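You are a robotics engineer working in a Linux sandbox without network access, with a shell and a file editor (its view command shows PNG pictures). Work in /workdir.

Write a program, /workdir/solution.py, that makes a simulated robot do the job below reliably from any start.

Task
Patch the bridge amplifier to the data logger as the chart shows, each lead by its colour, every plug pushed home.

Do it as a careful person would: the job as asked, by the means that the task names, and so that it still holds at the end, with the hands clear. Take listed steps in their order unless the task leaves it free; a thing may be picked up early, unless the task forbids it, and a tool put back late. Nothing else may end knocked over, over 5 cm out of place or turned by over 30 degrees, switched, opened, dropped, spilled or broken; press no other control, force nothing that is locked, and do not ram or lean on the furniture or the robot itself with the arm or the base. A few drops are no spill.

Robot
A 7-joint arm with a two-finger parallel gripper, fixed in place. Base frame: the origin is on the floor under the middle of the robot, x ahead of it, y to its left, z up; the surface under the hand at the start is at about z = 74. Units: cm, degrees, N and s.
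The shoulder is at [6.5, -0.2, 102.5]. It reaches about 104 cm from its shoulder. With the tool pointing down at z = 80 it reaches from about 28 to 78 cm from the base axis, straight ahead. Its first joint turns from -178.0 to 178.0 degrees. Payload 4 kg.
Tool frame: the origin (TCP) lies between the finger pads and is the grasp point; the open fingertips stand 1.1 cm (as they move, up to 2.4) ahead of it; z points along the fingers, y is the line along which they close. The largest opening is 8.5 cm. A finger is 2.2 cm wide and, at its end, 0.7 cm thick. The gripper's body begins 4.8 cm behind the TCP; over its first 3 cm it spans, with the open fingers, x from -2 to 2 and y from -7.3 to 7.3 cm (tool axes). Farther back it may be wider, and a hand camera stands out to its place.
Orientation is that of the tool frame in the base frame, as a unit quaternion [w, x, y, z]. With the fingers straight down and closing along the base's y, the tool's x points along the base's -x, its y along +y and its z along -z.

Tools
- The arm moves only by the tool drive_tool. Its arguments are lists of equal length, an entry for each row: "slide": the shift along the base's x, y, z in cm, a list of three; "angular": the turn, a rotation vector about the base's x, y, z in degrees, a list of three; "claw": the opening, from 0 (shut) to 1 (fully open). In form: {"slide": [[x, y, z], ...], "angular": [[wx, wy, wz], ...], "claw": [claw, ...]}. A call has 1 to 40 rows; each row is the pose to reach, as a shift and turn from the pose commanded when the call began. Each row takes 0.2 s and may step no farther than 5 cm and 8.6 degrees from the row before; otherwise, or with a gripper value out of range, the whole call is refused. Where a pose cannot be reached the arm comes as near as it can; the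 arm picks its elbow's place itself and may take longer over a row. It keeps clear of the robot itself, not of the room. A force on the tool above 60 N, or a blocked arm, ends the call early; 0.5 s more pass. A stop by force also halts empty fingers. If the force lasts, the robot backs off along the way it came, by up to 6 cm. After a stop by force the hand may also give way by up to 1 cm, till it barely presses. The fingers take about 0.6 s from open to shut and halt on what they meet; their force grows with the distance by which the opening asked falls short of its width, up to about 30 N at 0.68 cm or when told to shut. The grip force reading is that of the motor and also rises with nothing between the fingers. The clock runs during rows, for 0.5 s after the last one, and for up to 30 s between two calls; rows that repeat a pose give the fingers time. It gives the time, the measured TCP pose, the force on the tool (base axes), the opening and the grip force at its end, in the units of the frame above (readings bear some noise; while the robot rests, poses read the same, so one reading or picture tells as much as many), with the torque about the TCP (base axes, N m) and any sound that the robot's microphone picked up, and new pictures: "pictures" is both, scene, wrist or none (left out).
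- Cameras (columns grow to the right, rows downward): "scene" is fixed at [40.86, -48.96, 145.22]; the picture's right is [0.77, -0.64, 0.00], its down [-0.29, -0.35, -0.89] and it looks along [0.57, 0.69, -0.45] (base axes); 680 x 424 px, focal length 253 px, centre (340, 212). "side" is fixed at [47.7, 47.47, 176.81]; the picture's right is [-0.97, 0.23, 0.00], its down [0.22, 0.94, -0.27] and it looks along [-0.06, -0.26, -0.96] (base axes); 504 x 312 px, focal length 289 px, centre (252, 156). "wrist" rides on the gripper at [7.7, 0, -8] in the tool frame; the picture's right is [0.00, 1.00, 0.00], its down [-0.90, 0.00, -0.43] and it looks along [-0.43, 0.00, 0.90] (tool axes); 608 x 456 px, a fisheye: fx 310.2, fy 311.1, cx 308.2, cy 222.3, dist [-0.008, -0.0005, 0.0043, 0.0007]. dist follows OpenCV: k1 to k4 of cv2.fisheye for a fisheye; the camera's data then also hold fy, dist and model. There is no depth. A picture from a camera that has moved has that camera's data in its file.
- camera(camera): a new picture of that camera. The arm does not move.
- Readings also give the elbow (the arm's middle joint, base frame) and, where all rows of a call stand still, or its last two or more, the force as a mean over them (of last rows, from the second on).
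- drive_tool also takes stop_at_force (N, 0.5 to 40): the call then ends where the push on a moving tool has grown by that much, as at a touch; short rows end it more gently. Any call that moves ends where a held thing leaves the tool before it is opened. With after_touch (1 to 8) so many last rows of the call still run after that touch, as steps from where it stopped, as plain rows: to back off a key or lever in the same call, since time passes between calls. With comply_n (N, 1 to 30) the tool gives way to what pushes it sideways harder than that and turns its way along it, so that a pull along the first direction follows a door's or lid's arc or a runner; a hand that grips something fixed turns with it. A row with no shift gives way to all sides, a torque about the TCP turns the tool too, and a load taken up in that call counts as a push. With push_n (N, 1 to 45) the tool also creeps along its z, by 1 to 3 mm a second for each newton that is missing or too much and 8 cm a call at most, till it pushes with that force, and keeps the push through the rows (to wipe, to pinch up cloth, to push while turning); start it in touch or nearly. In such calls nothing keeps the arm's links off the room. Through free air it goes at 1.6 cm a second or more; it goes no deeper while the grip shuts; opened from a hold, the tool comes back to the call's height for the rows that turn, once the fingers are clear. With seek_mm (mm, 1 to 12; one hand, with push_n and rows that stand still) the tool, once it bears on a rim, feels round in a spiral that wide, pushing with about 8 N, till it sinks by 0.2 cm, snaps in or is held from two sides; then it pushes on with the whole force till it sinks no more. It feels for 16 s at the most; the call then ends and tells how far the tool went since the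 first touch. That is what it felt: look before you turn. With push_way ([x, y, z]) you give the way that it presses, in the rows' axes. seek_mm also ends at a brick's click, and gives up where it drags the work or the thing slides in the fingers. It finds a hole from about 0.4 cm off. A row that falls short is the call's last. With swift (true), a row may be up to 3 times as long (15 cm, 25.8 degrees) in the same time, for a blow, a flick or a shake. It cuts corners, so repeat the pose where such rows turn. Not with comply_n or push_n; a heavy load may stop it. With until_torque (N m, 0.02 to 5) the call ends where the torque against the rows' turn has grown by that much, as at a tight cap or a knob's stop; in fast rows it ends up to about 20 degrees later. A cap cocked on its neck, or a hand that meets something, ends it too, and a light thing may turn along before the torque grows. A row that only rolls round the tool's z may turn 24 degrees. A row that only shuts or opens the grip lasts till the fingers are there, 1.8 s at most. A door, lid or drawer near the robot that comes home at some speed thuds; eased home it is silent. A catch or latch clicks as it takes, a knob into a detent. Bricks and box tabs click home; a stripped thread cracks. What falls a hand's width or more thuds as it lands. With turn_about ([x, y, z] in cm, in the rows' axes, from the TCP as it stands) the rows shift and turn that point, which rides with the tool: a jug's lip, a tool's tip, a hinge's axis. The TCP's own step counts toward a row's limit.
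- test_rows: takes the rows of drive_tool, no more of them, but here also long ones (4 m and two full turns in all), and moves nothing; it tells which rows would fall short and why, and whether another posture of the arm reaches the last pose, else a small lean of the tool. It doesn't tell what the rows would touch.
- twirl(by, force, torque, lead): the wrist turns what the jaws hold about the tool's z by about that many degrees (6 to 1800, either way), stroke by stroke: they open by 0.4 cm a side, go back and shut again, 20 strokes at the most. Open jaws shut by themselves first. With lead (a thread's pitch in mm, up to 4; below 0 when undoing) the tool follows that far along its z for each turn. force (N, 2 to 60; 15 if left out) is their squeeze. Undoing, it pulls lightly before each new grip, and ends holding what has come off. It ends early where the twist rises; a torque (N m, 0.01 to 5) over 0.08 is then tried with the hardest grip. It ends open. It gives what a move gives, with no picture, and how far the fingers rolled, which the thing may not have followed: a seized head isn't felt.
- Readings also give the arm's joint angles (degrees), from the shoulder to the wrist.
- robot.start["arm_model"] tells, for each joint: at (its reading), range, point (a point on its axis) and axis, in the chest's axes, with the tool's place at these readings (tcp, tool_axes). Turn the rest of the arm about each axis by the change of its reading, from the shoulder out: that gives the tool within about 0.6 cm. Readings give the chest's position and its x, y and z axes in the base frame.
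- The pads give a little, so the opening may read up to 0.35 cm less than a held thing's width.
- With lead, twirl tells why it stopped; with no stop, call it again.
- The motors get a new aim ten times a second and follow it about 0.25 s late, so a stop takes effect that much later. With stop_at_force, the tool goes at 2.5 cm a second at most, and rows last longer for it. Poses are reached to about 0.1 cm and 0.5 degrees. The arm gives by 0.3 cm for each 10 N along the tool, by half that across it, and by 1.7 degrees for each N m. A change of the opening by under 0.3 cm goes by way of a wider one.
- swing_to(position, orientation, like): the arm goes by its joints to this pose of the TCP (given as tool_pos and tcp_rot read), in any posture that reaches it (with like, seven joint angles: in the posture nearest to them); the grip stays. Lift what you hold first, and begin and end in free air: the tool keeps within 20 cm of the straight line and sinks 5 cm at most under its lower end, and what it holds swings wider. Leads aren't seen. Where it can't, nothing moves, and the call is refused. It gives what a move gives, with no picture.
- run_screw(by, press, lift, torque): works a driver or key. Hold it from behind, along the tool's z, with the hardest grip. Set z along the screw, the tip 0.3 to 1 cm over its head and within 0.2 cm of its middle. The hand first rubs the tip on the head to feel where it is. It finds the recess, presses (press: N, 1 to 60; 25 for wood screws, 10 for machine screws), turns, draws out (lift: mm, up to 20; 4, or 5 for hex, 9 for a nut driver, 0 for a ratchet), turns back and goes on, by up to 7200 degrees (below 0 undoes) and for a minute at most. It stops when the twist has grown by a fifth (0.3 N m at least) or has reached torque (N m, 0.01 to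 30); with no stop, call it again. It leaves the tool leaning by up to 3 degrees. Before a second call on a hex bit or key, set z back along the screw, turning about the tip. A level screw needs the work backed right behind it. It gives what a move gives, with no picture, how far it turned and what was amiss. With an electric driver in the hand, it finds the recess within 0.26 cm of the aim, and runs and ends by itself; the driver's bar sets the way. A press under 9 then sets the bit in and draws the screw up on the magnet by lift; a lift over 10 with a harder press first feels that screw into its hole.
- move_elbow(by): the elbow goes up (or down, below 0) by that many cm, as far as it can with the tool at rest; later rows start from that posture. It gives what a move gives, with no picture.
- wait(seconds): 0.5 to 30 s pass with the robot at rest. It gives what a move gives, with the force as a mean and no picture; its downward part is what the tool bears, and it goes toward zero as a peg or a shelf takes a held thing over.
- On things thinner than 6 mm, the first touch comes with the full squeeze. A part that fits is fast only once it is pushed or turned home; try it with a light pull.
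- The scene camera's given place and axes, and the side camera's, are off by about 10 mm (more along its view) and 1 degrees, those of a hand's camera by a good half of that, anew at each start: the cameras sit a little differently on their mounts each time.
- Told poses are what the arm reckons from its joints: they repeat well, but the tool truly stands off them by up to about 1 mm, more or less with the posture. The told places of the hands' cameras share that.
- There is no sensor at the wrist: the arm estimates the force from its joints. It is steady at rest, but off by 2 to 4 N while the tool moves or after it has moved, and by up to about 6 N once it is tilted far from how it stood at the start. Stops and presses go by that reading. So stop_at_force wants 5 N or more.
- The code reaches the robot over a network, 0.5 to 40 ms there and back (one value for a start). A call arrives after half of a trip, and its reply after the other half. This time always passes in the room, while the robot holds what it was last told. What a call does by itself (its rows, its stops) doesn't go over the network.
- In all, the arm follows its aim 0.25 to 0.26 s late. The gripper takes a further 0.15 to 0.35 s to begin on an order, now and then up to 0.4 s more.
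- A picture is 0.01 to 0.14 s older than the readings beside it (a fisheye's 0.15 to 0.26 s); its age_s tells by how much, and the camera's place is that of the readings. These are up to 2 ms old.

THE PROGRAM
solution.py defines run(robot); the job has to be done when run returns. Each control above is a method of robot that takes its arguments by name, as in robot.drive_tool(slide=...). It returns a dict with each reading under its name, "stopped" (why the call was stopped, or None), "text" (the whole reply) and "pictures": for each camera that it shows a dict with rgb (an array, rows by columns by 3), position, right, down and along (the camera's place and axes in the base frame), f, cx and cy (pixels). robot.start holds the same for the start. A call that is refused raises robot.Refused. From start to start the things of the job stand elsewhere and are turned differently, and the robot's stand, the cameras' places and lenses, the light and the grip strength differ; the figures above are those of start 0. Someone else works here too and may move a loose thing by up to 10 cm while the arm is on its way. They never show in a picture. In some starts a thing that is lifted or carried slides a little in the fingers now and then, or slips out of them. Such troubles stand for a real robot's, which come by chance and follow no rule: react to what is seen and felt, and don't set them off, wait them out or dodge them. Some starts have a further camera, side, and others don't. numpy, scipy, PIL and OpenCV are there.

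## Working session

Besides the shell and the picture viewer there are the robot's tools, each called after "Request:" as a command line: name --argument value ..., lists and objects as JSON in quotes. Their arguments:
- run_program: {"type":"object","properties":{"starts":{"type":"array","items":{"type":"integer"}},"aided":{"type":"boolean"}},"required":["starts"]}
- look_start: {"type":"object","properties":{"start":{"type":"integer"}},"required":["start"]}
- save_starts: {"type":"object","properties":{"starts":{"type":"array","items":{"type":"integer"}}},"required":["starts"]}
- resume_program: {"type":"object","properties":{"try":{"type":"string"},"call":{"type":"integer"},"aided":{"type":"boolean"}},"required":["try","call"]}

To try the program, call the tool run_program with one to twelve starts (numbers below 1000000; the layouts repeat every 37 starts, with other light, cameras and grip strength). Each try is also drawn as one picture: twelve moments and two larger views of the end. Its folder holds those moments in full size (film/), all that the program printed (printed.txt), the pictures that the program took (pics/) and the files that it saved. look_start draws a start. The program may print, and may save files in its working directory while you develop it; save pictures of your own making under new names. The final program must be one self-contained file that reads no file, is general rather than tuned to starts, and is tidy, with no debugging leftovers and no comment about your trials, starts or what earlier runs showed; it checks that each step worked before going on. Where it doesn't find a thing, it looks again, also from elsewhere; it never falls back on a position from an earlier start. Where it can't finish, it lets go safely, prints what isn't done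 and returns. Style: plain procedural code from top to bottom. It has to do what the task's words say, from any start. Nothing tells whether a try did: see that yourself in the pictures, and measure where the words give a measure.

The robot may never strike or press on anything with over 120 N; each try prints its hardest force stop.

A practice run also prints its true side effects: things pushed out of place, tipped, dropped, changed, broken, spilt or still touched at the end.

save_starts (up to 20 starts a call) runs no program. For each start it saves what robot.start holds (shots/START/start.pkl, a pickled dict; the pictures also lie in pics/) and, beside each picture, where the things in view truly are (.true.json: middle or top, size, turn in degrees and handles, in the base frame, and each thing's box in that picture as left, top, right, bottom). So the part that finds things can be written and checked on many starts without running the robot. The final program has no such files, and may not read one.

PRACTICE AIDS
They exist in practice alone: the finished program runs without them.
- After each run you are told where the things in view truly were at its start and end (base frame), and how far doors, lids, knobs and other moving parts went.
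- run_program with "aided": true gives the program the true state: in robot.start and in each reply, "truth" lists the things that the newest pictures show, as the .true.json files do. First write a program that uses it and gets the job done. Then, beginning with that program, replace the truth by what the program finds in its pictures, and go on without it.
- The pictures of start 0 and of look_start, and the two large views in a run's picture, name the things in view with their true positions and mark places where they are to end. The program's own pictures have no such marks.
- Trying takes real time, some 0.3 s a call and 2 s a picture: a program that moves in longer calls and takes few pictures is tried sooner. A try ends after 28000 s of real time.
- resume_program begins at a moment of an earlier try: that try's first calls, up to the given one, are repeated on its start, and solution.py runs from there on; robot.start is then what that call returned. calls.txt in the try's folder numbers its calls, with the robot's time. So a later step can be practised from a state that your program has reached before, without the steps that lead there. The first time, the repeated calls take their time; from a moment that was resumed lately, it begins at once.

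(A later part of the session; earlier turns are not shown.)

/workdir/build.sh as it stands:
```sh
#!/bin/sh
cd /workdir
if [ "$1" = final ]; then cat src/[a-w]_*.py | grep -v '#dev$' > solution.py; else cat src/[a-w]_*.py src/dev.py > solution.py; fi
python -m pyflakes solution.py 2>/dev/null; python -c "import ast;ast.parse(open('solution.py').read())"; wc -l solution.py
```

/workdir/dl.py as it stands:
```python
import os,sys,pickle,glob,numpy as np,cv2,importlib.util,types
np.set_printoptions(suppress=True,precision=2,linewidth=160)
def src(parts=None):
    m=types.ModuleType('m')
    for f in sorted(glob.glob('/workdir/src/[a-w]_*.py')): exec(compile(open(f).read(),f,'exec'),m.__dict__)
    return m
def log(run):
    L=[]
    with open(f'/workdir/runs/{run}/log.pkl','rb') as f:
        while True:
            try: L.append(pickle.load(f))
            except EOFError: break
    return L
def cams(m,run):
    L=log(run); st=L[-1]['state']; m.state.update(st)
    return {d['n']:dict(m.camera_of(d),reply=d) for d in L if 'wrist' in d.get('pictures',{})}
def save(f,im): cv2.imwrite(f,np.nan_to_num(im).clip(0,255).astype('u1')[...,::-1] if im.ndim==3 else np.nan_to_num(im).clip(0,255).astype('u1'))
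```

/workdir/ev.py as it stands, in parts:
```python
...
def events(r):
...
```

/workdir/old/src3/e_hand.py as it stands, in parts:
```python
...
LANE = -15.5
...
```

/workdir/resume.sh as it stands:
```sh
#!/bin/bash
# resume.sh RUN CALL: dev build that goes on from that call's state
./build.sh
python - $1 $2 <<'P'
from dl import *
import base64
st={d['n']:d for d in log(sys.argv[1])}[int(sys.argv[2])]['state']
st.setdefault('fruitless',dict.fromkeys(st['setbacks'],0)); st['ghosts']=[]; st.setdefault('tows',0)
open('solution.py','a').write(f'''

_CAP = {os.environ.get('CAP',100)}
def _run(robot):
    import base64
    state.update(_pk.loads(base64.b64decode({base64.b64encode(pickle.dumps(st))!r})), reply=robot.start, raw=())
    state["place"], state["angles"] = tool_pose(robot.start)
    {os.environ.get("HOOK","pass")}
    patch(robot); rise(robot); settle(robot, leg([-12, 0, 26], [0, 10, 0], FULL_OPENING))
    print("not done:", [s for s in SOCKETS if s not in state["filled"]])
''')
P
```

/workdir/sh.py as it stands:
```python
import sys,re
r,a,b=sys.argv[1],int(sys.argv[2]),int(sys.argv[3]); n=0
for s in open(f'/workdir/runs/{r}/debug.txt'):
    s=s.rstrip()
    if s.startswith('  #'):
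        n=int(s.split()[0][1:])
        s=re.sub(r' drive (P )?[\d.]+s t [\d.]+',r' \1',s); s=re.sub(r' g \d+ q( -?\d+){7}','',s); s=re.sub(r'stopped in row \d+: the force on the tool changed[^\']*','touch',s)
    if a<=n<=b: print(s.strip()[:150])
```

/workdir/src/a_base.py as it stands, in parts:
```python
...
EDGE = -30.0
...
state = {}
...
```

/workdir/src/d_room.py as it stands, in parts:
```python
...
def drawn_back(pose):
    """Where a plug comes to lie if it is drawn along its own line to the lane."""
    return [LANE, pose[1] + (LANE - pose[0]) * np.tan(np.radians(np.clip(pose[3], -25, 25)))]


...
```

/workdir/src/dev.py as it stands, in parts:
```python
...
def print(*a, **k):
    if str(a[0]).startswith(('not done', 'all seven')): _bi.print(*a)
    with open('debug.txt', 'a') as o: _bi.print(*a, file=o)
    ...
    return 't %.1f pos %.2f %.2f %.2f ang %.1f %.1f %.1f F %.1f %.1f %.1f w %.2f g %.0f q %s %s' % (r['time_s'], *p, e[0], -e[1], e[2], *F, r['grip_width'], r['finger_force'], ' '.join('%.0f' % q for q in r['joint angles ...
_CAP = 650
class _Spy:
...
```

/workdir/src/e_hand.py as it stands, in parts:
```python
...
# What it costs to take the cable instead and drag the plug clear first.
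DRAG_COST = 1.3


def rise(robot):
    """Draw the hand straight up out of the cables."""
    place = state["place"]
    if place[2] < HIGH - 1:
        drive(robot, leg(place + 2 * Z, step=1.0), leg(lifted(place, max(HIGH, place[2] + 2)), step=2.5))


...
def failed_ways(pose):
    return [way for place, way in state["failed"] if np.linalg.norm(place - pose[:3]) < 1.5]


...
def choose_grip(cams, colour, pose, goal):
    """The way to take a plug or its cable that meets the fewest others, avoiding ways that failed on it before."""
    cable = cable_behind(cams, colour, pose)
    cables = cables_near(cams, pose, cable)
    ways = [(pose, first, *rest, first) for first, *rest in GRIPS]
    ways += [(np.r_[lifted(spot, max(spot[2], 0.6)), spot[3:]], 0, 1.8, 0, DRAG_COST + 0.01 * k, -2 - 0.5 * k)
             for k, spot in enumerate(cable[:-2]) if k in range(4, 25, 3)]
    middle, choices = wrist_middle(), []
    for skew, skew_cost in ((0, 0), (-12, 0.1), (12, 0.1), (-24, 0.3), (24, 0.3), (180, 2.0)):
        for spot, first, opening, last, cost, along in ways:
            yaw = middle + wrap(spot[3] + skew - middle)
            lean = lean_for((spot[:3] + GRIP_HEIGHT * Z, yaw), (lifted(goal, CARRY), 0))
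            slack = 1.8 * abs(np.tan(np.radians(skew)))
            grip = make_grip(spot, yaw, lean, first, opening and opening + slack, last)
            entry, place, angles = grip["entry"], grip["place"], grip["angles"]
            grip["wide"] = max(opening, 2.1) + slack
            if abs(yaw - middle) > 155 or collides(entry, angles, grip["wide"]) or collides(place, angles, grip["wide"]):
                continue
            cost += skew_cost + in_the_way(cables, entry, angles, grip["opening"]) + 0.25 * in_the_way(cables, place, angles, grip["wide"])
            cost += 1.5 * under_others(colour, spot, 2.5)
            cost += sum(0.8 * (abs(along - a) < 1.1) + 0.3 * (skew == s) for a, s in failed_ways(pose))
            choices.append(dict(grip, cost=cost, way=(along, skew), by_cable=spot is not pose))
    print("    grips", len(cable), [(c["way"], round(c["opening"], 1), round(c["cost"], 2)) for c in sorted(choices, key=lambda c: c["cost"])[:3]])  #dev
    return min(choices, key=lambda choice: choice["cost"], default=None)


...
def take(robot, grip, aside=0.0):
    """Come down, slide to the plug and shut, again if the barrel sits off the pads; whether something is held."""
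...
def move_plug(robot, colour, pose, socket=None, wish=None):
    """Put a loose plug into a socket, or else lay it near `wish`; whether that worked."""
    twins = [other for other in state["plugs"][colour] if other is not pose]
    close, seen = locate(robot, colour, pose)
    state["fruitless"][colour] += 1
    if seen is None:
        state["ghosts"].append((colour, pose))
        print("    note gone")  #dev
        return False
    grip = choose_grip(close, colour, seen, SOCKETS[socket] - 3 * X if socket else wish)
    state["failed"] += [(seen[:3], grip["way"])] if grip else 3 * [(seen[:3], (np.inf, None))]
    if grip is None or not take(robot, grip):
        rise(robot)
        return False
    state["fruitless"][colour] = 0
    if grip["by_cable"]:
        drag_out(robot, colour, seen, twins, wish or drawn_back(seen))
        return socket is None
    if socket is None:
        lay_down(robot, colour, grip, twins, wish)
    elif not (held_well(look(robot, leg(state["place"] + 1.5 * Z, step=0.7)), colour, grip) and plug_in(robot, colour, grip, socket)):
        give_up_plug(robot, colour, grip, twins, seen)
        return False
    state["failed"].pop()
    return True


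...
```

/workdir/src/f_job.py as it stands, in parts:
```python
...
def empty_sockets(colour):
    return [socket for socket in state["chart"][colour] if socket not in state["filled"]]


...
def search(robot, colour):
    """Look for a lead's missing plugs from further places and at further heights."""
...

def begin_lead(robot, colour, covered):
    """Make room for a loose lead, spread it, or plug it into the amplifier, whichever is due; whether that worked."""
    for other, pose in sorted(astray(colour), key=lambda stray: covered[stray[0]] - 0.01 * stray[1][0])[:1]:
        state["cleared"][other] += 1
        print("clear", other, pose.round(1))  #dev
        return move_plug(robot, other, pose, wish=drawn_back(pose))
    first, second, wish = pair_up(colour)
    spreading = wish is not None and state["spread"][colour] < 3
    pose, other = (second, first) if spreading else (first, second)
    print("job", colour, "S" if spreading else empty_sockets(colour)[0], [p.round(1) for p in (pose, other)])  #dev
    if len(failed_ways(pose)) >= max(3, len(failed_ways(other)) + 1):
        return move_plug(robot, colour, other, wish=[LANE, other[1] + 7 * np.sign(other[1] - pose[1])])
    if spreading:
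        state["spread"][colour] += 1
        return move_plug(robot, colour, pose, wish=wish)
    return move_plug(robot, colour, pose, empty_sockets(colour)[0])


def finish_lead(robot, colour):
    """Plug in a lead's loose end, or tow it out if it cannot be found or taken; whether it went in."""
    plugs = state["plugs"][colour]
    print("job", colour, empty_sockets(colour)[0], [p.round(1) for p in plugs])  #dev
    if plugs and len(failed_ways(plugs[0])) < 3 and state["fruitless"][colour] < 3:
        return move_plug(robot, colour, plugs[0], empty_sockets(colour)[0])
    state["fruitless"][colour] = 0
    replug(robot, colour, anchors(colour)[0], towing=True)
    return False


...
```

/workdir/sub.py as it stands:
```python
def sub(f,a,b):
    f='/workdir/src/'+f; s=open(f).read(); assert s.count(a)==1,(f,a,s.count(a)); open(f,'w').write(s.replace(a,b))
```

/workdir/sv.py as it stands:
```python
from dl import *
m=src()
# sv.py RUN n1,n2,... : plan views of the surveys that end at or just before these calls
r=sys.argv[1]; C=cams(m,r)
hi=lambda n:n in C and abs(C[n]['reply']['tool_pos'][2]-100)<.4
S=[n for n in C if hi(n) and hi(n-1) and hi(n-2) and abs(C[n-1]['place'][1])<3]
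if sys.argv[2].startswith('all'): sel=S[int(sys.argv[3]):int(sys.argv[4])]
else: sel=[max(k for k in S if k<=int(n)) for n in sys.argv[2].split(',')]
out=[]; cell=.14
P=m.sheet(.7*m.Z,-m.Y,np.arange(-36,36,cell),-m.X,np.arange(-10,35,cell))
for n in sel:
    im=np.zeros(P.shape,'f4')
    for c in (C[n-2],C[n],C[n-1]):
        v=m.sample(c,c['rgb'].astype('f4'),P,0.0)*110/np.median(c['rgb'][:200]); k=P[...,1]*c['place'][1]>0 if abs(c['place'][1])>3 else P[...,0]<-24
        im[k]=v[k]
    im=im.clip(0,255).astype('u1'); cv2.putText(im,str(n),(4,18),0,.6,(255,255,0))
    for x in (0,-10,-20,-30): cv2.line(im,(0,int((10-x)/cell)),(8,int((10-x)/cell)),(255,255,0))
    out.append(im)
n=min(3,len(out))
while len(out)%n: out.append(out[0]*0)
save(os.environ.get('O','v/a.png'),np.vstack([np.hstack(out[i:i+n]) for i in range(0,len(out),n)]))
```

View /workdir/v/a.png

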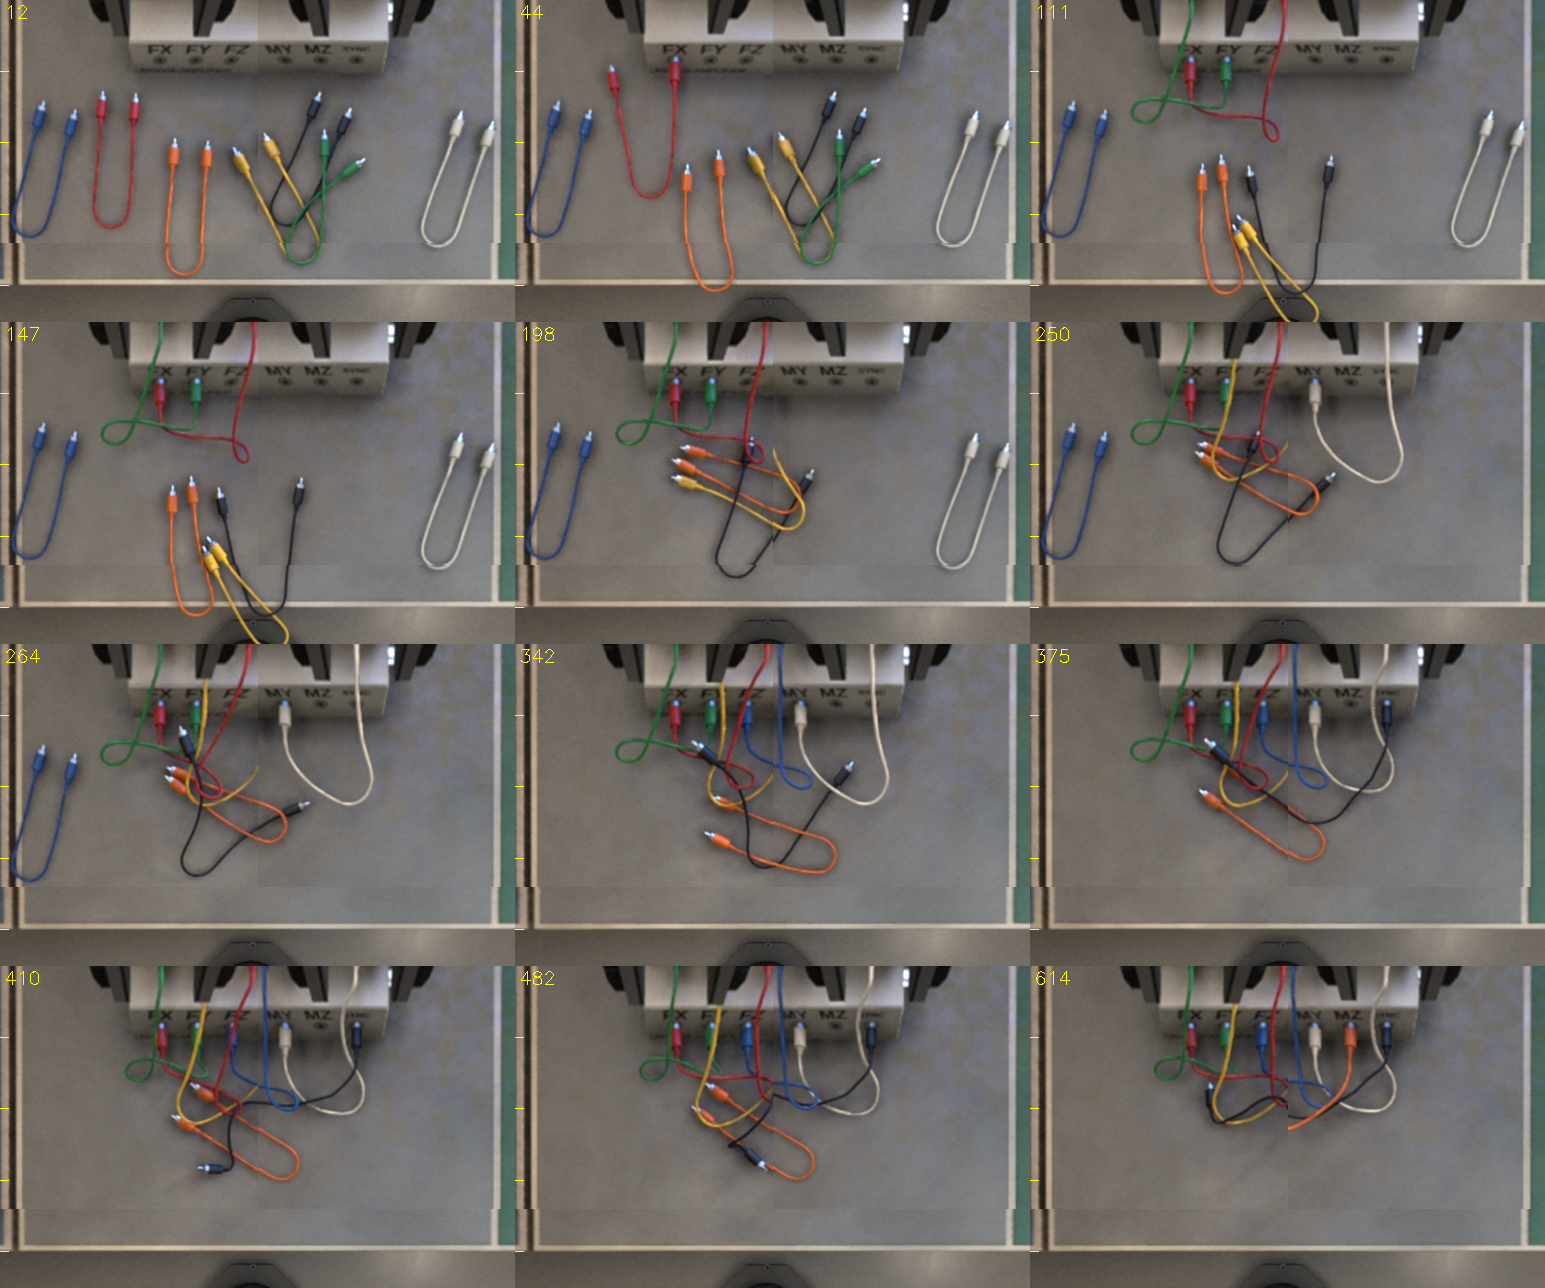

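```bash
cd /workdir; python - <<'E'
import ev,glob,re
for r in sorted(glob.glob('runs/01[1-4]*')+glob.glob('runs/020*')):
    r=r.split('/')[1]; E=ev.events(r)
    for i,e in enumerate(E):
        g=re.search(r' g[-\d.]+/[-\d]+:([\d.]+)',e)
        if g and float(g[1])>1.75: print(r[:3],r[9:],e[:120])
E
```

```text
011 12 #235 job red L2 (-3,17,-7) g-3.4/0:2.56 H0.97/0.27
011 12 #334 job black L5 (-2,-17,26) g-3.4/0:2.57 H1.0/0.27
011 28 #284 job orange L3 (-20,13,z1.1,83) g1.5/-12:2.33 h h m2.00 m2.00 m2.00 m2.00 m2.00 m2.00 m2.00
011 28 #561 job red A0 (-2,-9,z3.4,-4) (4,43,133) g-4.8/12:3.47 H0.11/0.21 LEFT#570
011 28 #611 job red A0 (-2,-9,z3.3,-2) (4,43,137) g-4.8/0:4.28 H1.0/0.28 POP#620
012 11 #169 job orange L3 (-2,-6,40) g-4.8/-24:4.77 H0/0.33 POP#178
012 13 #279 job white A4 (0,-21,-30) (-1,-26,-28) g-4.8/12:3.54 H0/0.23
012 19 #247 job orange L3 (-5,-3,-167) g-0.8/-24:2.05
012 19 #256 job orange L3 (-5,-3,-165) g-0.8/-24:3.13 POP#262 a0.95 a0.95 h POP#266 a1.00 H0.61/1.36
012 19 #312 job white A4 (-2,-3,z0.9,33) g-3.4/0:3.39 H0/0.24 POP#321
012 19 #331 job white A4 (-3,-3,z1.3,45) g-3.4/-24:6.63
012 19 #792 job white L6 (-9,10,32) g1.5/0:1.87 a-1.10 H0/0.32 POP#804
012 3 #411 job black L5 (-15,-0,82) g-2.8/-12:2.25
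012 3 #666 job yellow A3 (-1,-6,5) g-4.8/0:3.9 H0/0.28
012 3 #712 job yellow A3 (-9,5,z1.5,-112) (-24,-7,170) g4.2/-12:2.12
012 3 #773 job orange L3 (-3,2,z1.5,-171) g-4.8/24:4.1 H0/0.44
012 6 #485 job green L0 (-10,-7,z2.2,-115) g2.8/0:1.83
012 6 #494 job green L0 (-10,-7,z2.2,-116) g1.5/-12:2.35 a-1.10 h
012 8 #359 job yellow L1 (-5,6,z1.7,-43) g-4.8/0:5.66
012 8 #370 job yellow L1 (-4,6,z1.5,-41) g-3.4/24:6.28 H0/0.24 POP#379 THUD#379
012 8 #406 job yellow L1 (-3,6,z2.2,-37) g-4.8/0:4.58 H0/0.4 POP#415
012 8 #425 job green A1 (-12,12,121) g4.2/0:1.96 a0.45? a-1.60? h a1.50 H0.39/1.4
013 21 #259 job green A1 (-15,-10,-3) (-16,-15,3) g-8.5/0:1.96 drag [-24.  -5.   3.] False
013 21 #272 job green A1 (-16,-8,-14) (-16,-14,-18) g2.8/0:2.42 h h SNAP
013 56 #212 job red L2 (-5,1,-37) g-13.0/0:1.87 drag [-18.  10.   3.] False
013 56 #225 job red L2 (-8,-1,-53) g-13.0/0:1.77 drag [-18.   9.   3.] False
014 26 #332 job blue S (-2,34,-11) (-2,32,0) g4.2/0:2.14
014 33 #1106 job white L6 (-9,-12,z2.1,-159) g-0.2/180:3.63 H0/1.39
014 65 #112 job orange A5 (-14,17,-3) (-15,22,-2) g-5.5/0:1.83 nudge3.1 blocked2.8
020 89 #147 clear yellow (-24,7,27) g-2.8/0:2.03 a0.90
020 89 #198 job yellow L1 (-12,12,70) g2.8/0:1.94 h h SNAP
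020 89 #250 clear black (-7,5,-27) g2.8/0:3.8 LEFT#259
020 89 #378 job black L5 (-7,10,z4.6,56) g0.5/0:2.41 a-0.60 empty
020 89 #393 job black L5 (-8,10,z2.8,75) g4.2/0:3.14 H0/0.53
020 89 #617 job black L5 (-8,10,18) g-0.8/-12:2.3 a0.70 a0.80 h POP#627 a1.15 h POP#629
```

```bash
cd /workdir; cp -r src old/src5; python - <<'E'
from sub import sub
sub('e_hand.py','''DRAG_COST = 1.3
''','''DRAG_COST = 1.3
# A grip that costs more than this would pull at other leads, and is left until other ways have failed.
RISKY = 2.1
''')
sub('e_hand.py','''    state["fruitless"][colour] += 1
''','')
sub('e_hand.py','''    state["failed"] += [(seen[:3], grip["way"])] if grip else 3 * [(seen[:3], (np.inf, None))]
    if grip is None or not take(robot, grip):
        rise(robot)
        return False
    state["fruitless"][colour] = 0
''','''    if grip is None or grip["cost"] > RISKY + 0.15 * state["setbacks"][colour]:
        state["failed"] += 3 * [(seen[:3], (np.inf, None))]
        print("    note refused")  #dev
        return False
    state["failed"].append((seen[:3], grip["way"]))
    if not take(robot, grip):
        rise(robot)
        return False
''')
sub('e_hand.py','''if k in range(4, 25, 3)]''','''if k in range(4, 25, 3) and spot[0] > EDGE + 1.5]''')
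sub('f_job.py','''    if plugs and len(failed_ways(plugs[0])) < 3 and state["fruitless"][colour] < 3:
        return move_plug(robot, colour, plugs[0], empty_sockets(colour)[0])
    state["fruitless"][colour] = 0
''','''    if plugs and len(failed_ways(plugs[0])) < 3 and state["attempts"][colour] < 4:
        state["attempts"][colour] += 1
        return move_plug(robot, colour, plugs[0], empty_sockets(colour)[0])
    state["attempts"][colour], state["failed"] = 0, []
''')
sub('f_job.py','"fruitless"','"attempts"')
sub('f_job.py','''def begin_lead(robot, colour, covered):''','''def shift_plug(robot, colour, pose, socket=None, wish=None):
    """Move a loose lead's plug; if it has proved hard to take, draw it out by the lead's other plug instead."""
    for twin in state["plugs"][colour]:
        if len(failed_ways(pose)) >= max(3, len(failed_ways(twin)) + 1):
            print("    note twin")  #dev
            return move_plug(robot, colour, twin, wish=[LANE, twin[1] + 7 * np.sign(twin[1] - pose[1])])
    return move_plug(robot, colour, pose, socket, wish)


def begin_lead(robot, colour, covered):''')
sub('f_job.py','''        return move_plug(robot, other, pose, wish=drawn_back(pose))''','''        return shift_plug(robot, other, pose, wish=drawn_back(pose))''')
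sub('f_job.py','''    spreading = wish is not None and state["spread"][colour] < 3
    pose, other = (second, first) if spreading else (first, second)
    print("job", colour, "S" if spreading else empty_sockets(colour)[0], [p.round(1) for p in (pose, other)])  #dev
    if len(failed_ways(pose)) >= max(3, len(failed_ways(other)) + 1):
        return move_plug(robot, colour, other, wish=[LANE, other[1] + 7 * np.sign(other[1] - pose[1])])
    if spreading:
        state["spread"][colour] += 1
        return move_plug(robot, colour, pose, wish=wish)
    return move_plug(robot, colour, pose, empty_sockets(colour)[0])
''','''    if wish is not None and state["spread"][colour] < 3:
        state["spread"][colour] += 1
        print("job", colour, "S", [p.round(1) for p in (second, first)])  #dev
        return shift_plug(robot, colour, second, wish=wish)
    print("job", colour, empty_sockets(colour)[0], [p.round(1) for p in (first, second)])  #dev
    return shift_plug(robot, colour, first, empty_sockets(colour)[0])
''')
s=open('resume.sh').read().replace("'fruitless'","'attempts'"); open('resume.sh','w').write(s)
E
python sh.py 020_start89 246 249 | cut -c1-100;  CAP=280 ./resume.sh 020_start89 247
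```

```text
#246  pos 3.82 -13.77 12.21 ang 0.1 -0.2 0.2 F -0.5 -1.5 -0.6 w 2.08
#247  pos 3.80 -13.82 19.05 ang 0.1 -0.2 0.3 F 0.8 -0.4 0.1 w 2.08
#248 P  pos -10.25 -13.97 26.08 ang -0.1 0.7 0.3 F -0.7 -0.3 -0.1 w 2.75
#249 P  pos -19.28 0.01 25.96 ang -0.1 -0.1 -0.3 F 0.0 -0.5 0.5 w 2.75
1325 solution.py
```

Request:
resume_program --try "020_start89" --call 247

```text
start 89: the program ran to its end; ended at 1145 s after 179 calls; force stops 0; side effects: none; picture: runs/021_start89/film.png
truly, at the start (base frame, cm): red lead middle [21.3, 47.2, 74.3]; red plug middle [27.3, 55.4, 74.7], turned 131.0 degrees; red plug middle [30.3, 51.9, 74.7], turned 131.0 degrees; green lead middle [37.2, 23.5, 74.9]; green plug middle [45.4, 29.4, 74.7], turned -45.0 degrees; green plug middle [45.9, 24.5, 74.7], turned -98.0 degrees; blue lead middle [12.7, 53.7, 74.3]; blue plug middle [20.2, 60.6, 74.7], turned 120.0 degrees; blue plug middle [22.4, 56.6, 74.7], turned 120.0 degrees; yellow lead middle [34.7, 26.0, 74.3]; yellow plug middle [35.6, 36.2, 74.7], turned 163.0 degrees; yellow plug middle [40.0, 34.6, 74.7], turned 162.0 degrees; white lead middle [52.6, 11.7, 74.3]; white plug middle [60.4, 18.3, 74.7], turned 117.0 degrees; white plug middle [62.5, 14.2, 74.7], turned 117.0 degrees; orange lead middle [23.7, 35.3, 74.3]
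truly, at the end (base frame, cm): red lead middle [37.9, 44.8, 78.7]; red plug middle [45.9, 49.6, 84.2], turned 135.0 degrees; red plug middle [35.6, 52.2, 77.4], turned 135.0 degrees; green lead middle [32.0, 51.4, 79.8]; green plug middle [38.8, 49.0, 77.4], turned -46.0 degrees; green plug middle [39.4, 56.1, 84.2], turned 124.0 degrees; blue lead middle [43.7, 37.3, 79.7]; blue plug middle [52.4, 43.1, 84.2], turned 133.0 degrees; blue plug middle [42.1, 45.7, 77.4], turned 136.0 degrees; yellow lead middle [36.2, 43.3, 79.0]; yellow plug middle [42.7, 52.9, 84.2], turned 134.0 degrees; yellow plug middle [45.3, 42.5, 77.4], turned 135.0 degrees; white lead middle [50.1, 31.5, 77.6]; white plug middle [48.5, 39.2, 77.4], turned 135.0 degrees; white plug middle [58.9, 36.6, 84.3], turned 135.0 degrees; orange lead middle [42.8, 36.6, 79.2]
not done: []
```

```bash
cd /workdir; R=$(ls runs | tail -1); python ev.py $R; python sv.py $R all 0 9
```

```text
== 021_start89
#0 start
#3 clear black (-7,5,-25) g2.8/0:3.58 refused
#9 clear black (-7,5,-27) twin g0.5/0:0.35
#25 job black A6 (-15,-10,-57) (-8,5,2) g h h SNAP
#42 job black L5 (-9,5,63) g-4.0/0:4.12 refused
#48 job black L5 (-9,5,63) POP#53 tow [-16. -27.   0.] h SNAP
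#64 job black L5 (-12,-27,-83) g h h SNAP
#81 job blue A2 (-8,26,-15) (-6,31,-16) g-0.2/0:0.05 h h SNAP
#98 job blue L4 (-9,19,55) g-2.8/0:1.04 h h SNAP
#116 job orange S (-10,12,56) (-8,11,69) g-11.5/0:1.49 drag [-22.   7.   2.] False
#129 job orange A5 (-8,10,42) (-14,15,47) g-10.0/0:1.46 drag [-24.  -1.   2.] False
#142 job orange A5 (-17,5,42) (-19,10,40) g h h SNAP
#159 job orange L3 (-17,9,86) g-2.8/0:0.56 h h SNAP
#178 inspect
#179 not done: []
```

View /workdir/v/a.png

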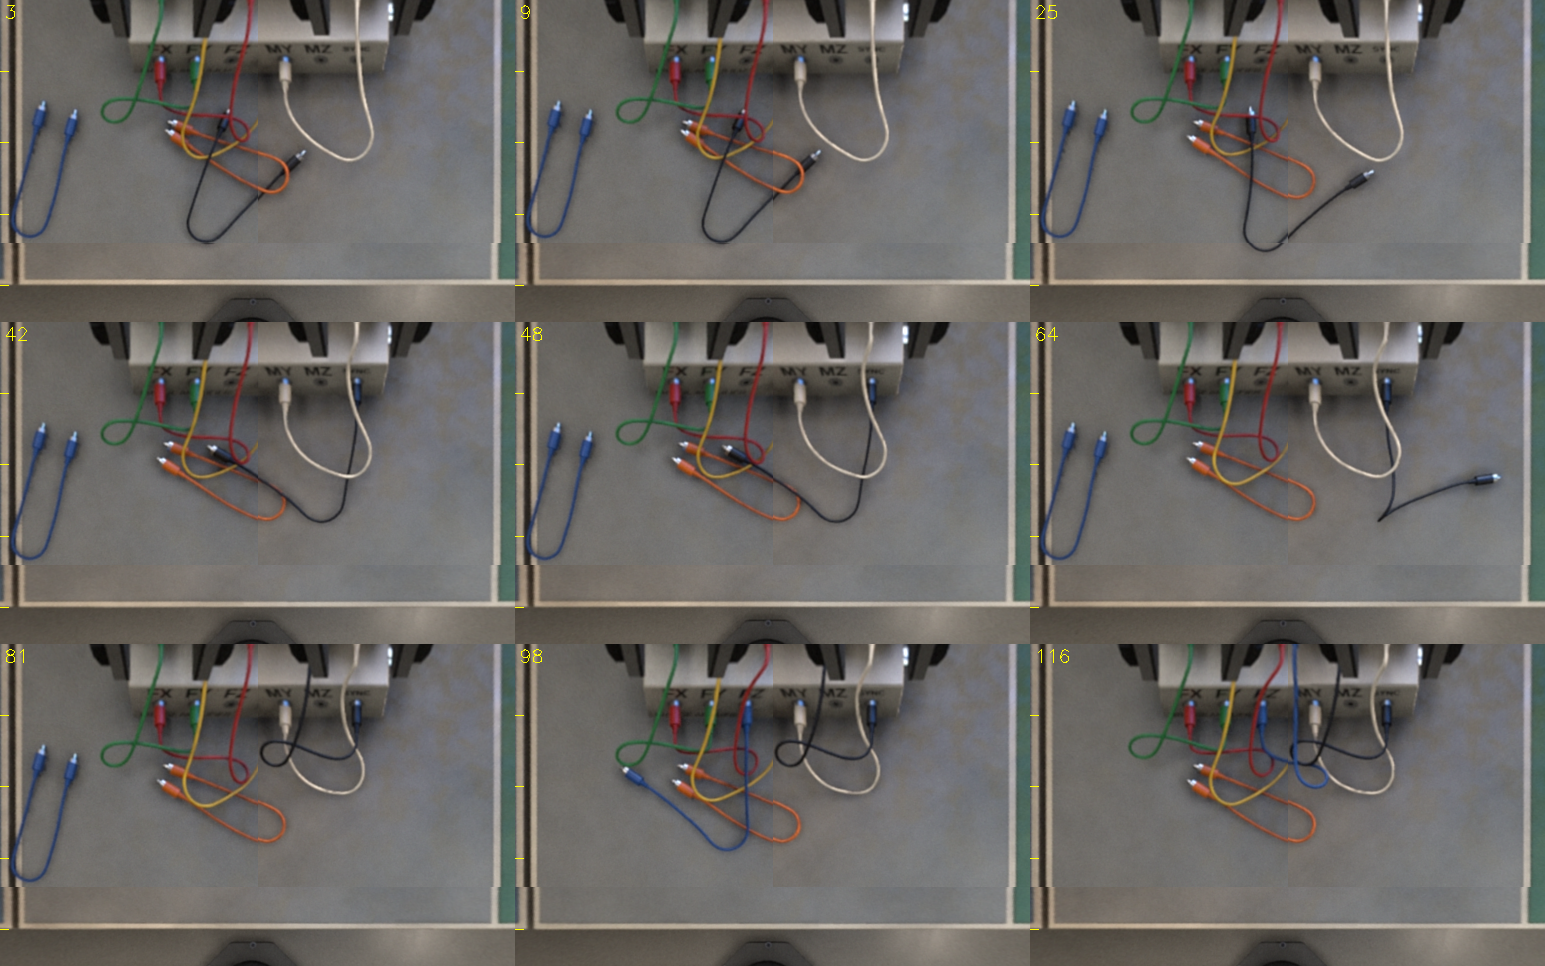

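```bash
cd /workdir; sed -i 's/^_CAP = 650/_CAP = 800/' src/dev.py; ./build.sh; cat > evb.sh <<'E'
#!/bin/bash
# evb.sh PREFIX: the unusual events of a batch
for r in $(ls runs | grep ^$1); do python ev.py $r | grep -v "^#[089] " | grep "==\|POP\|THUD\|LEFT\|FORCE\|REACH\|BLOCK\|gone\|refused\|twin\|tow\| m[0-9]\| H\|empty\|blocked\|search\|done\|all seven\|True"; done; grep -h "chart:" runs/$1*/debug.txt | sort | uniq -c
E
chmod +x evb.sh
```

```text
1325 solution.py
```

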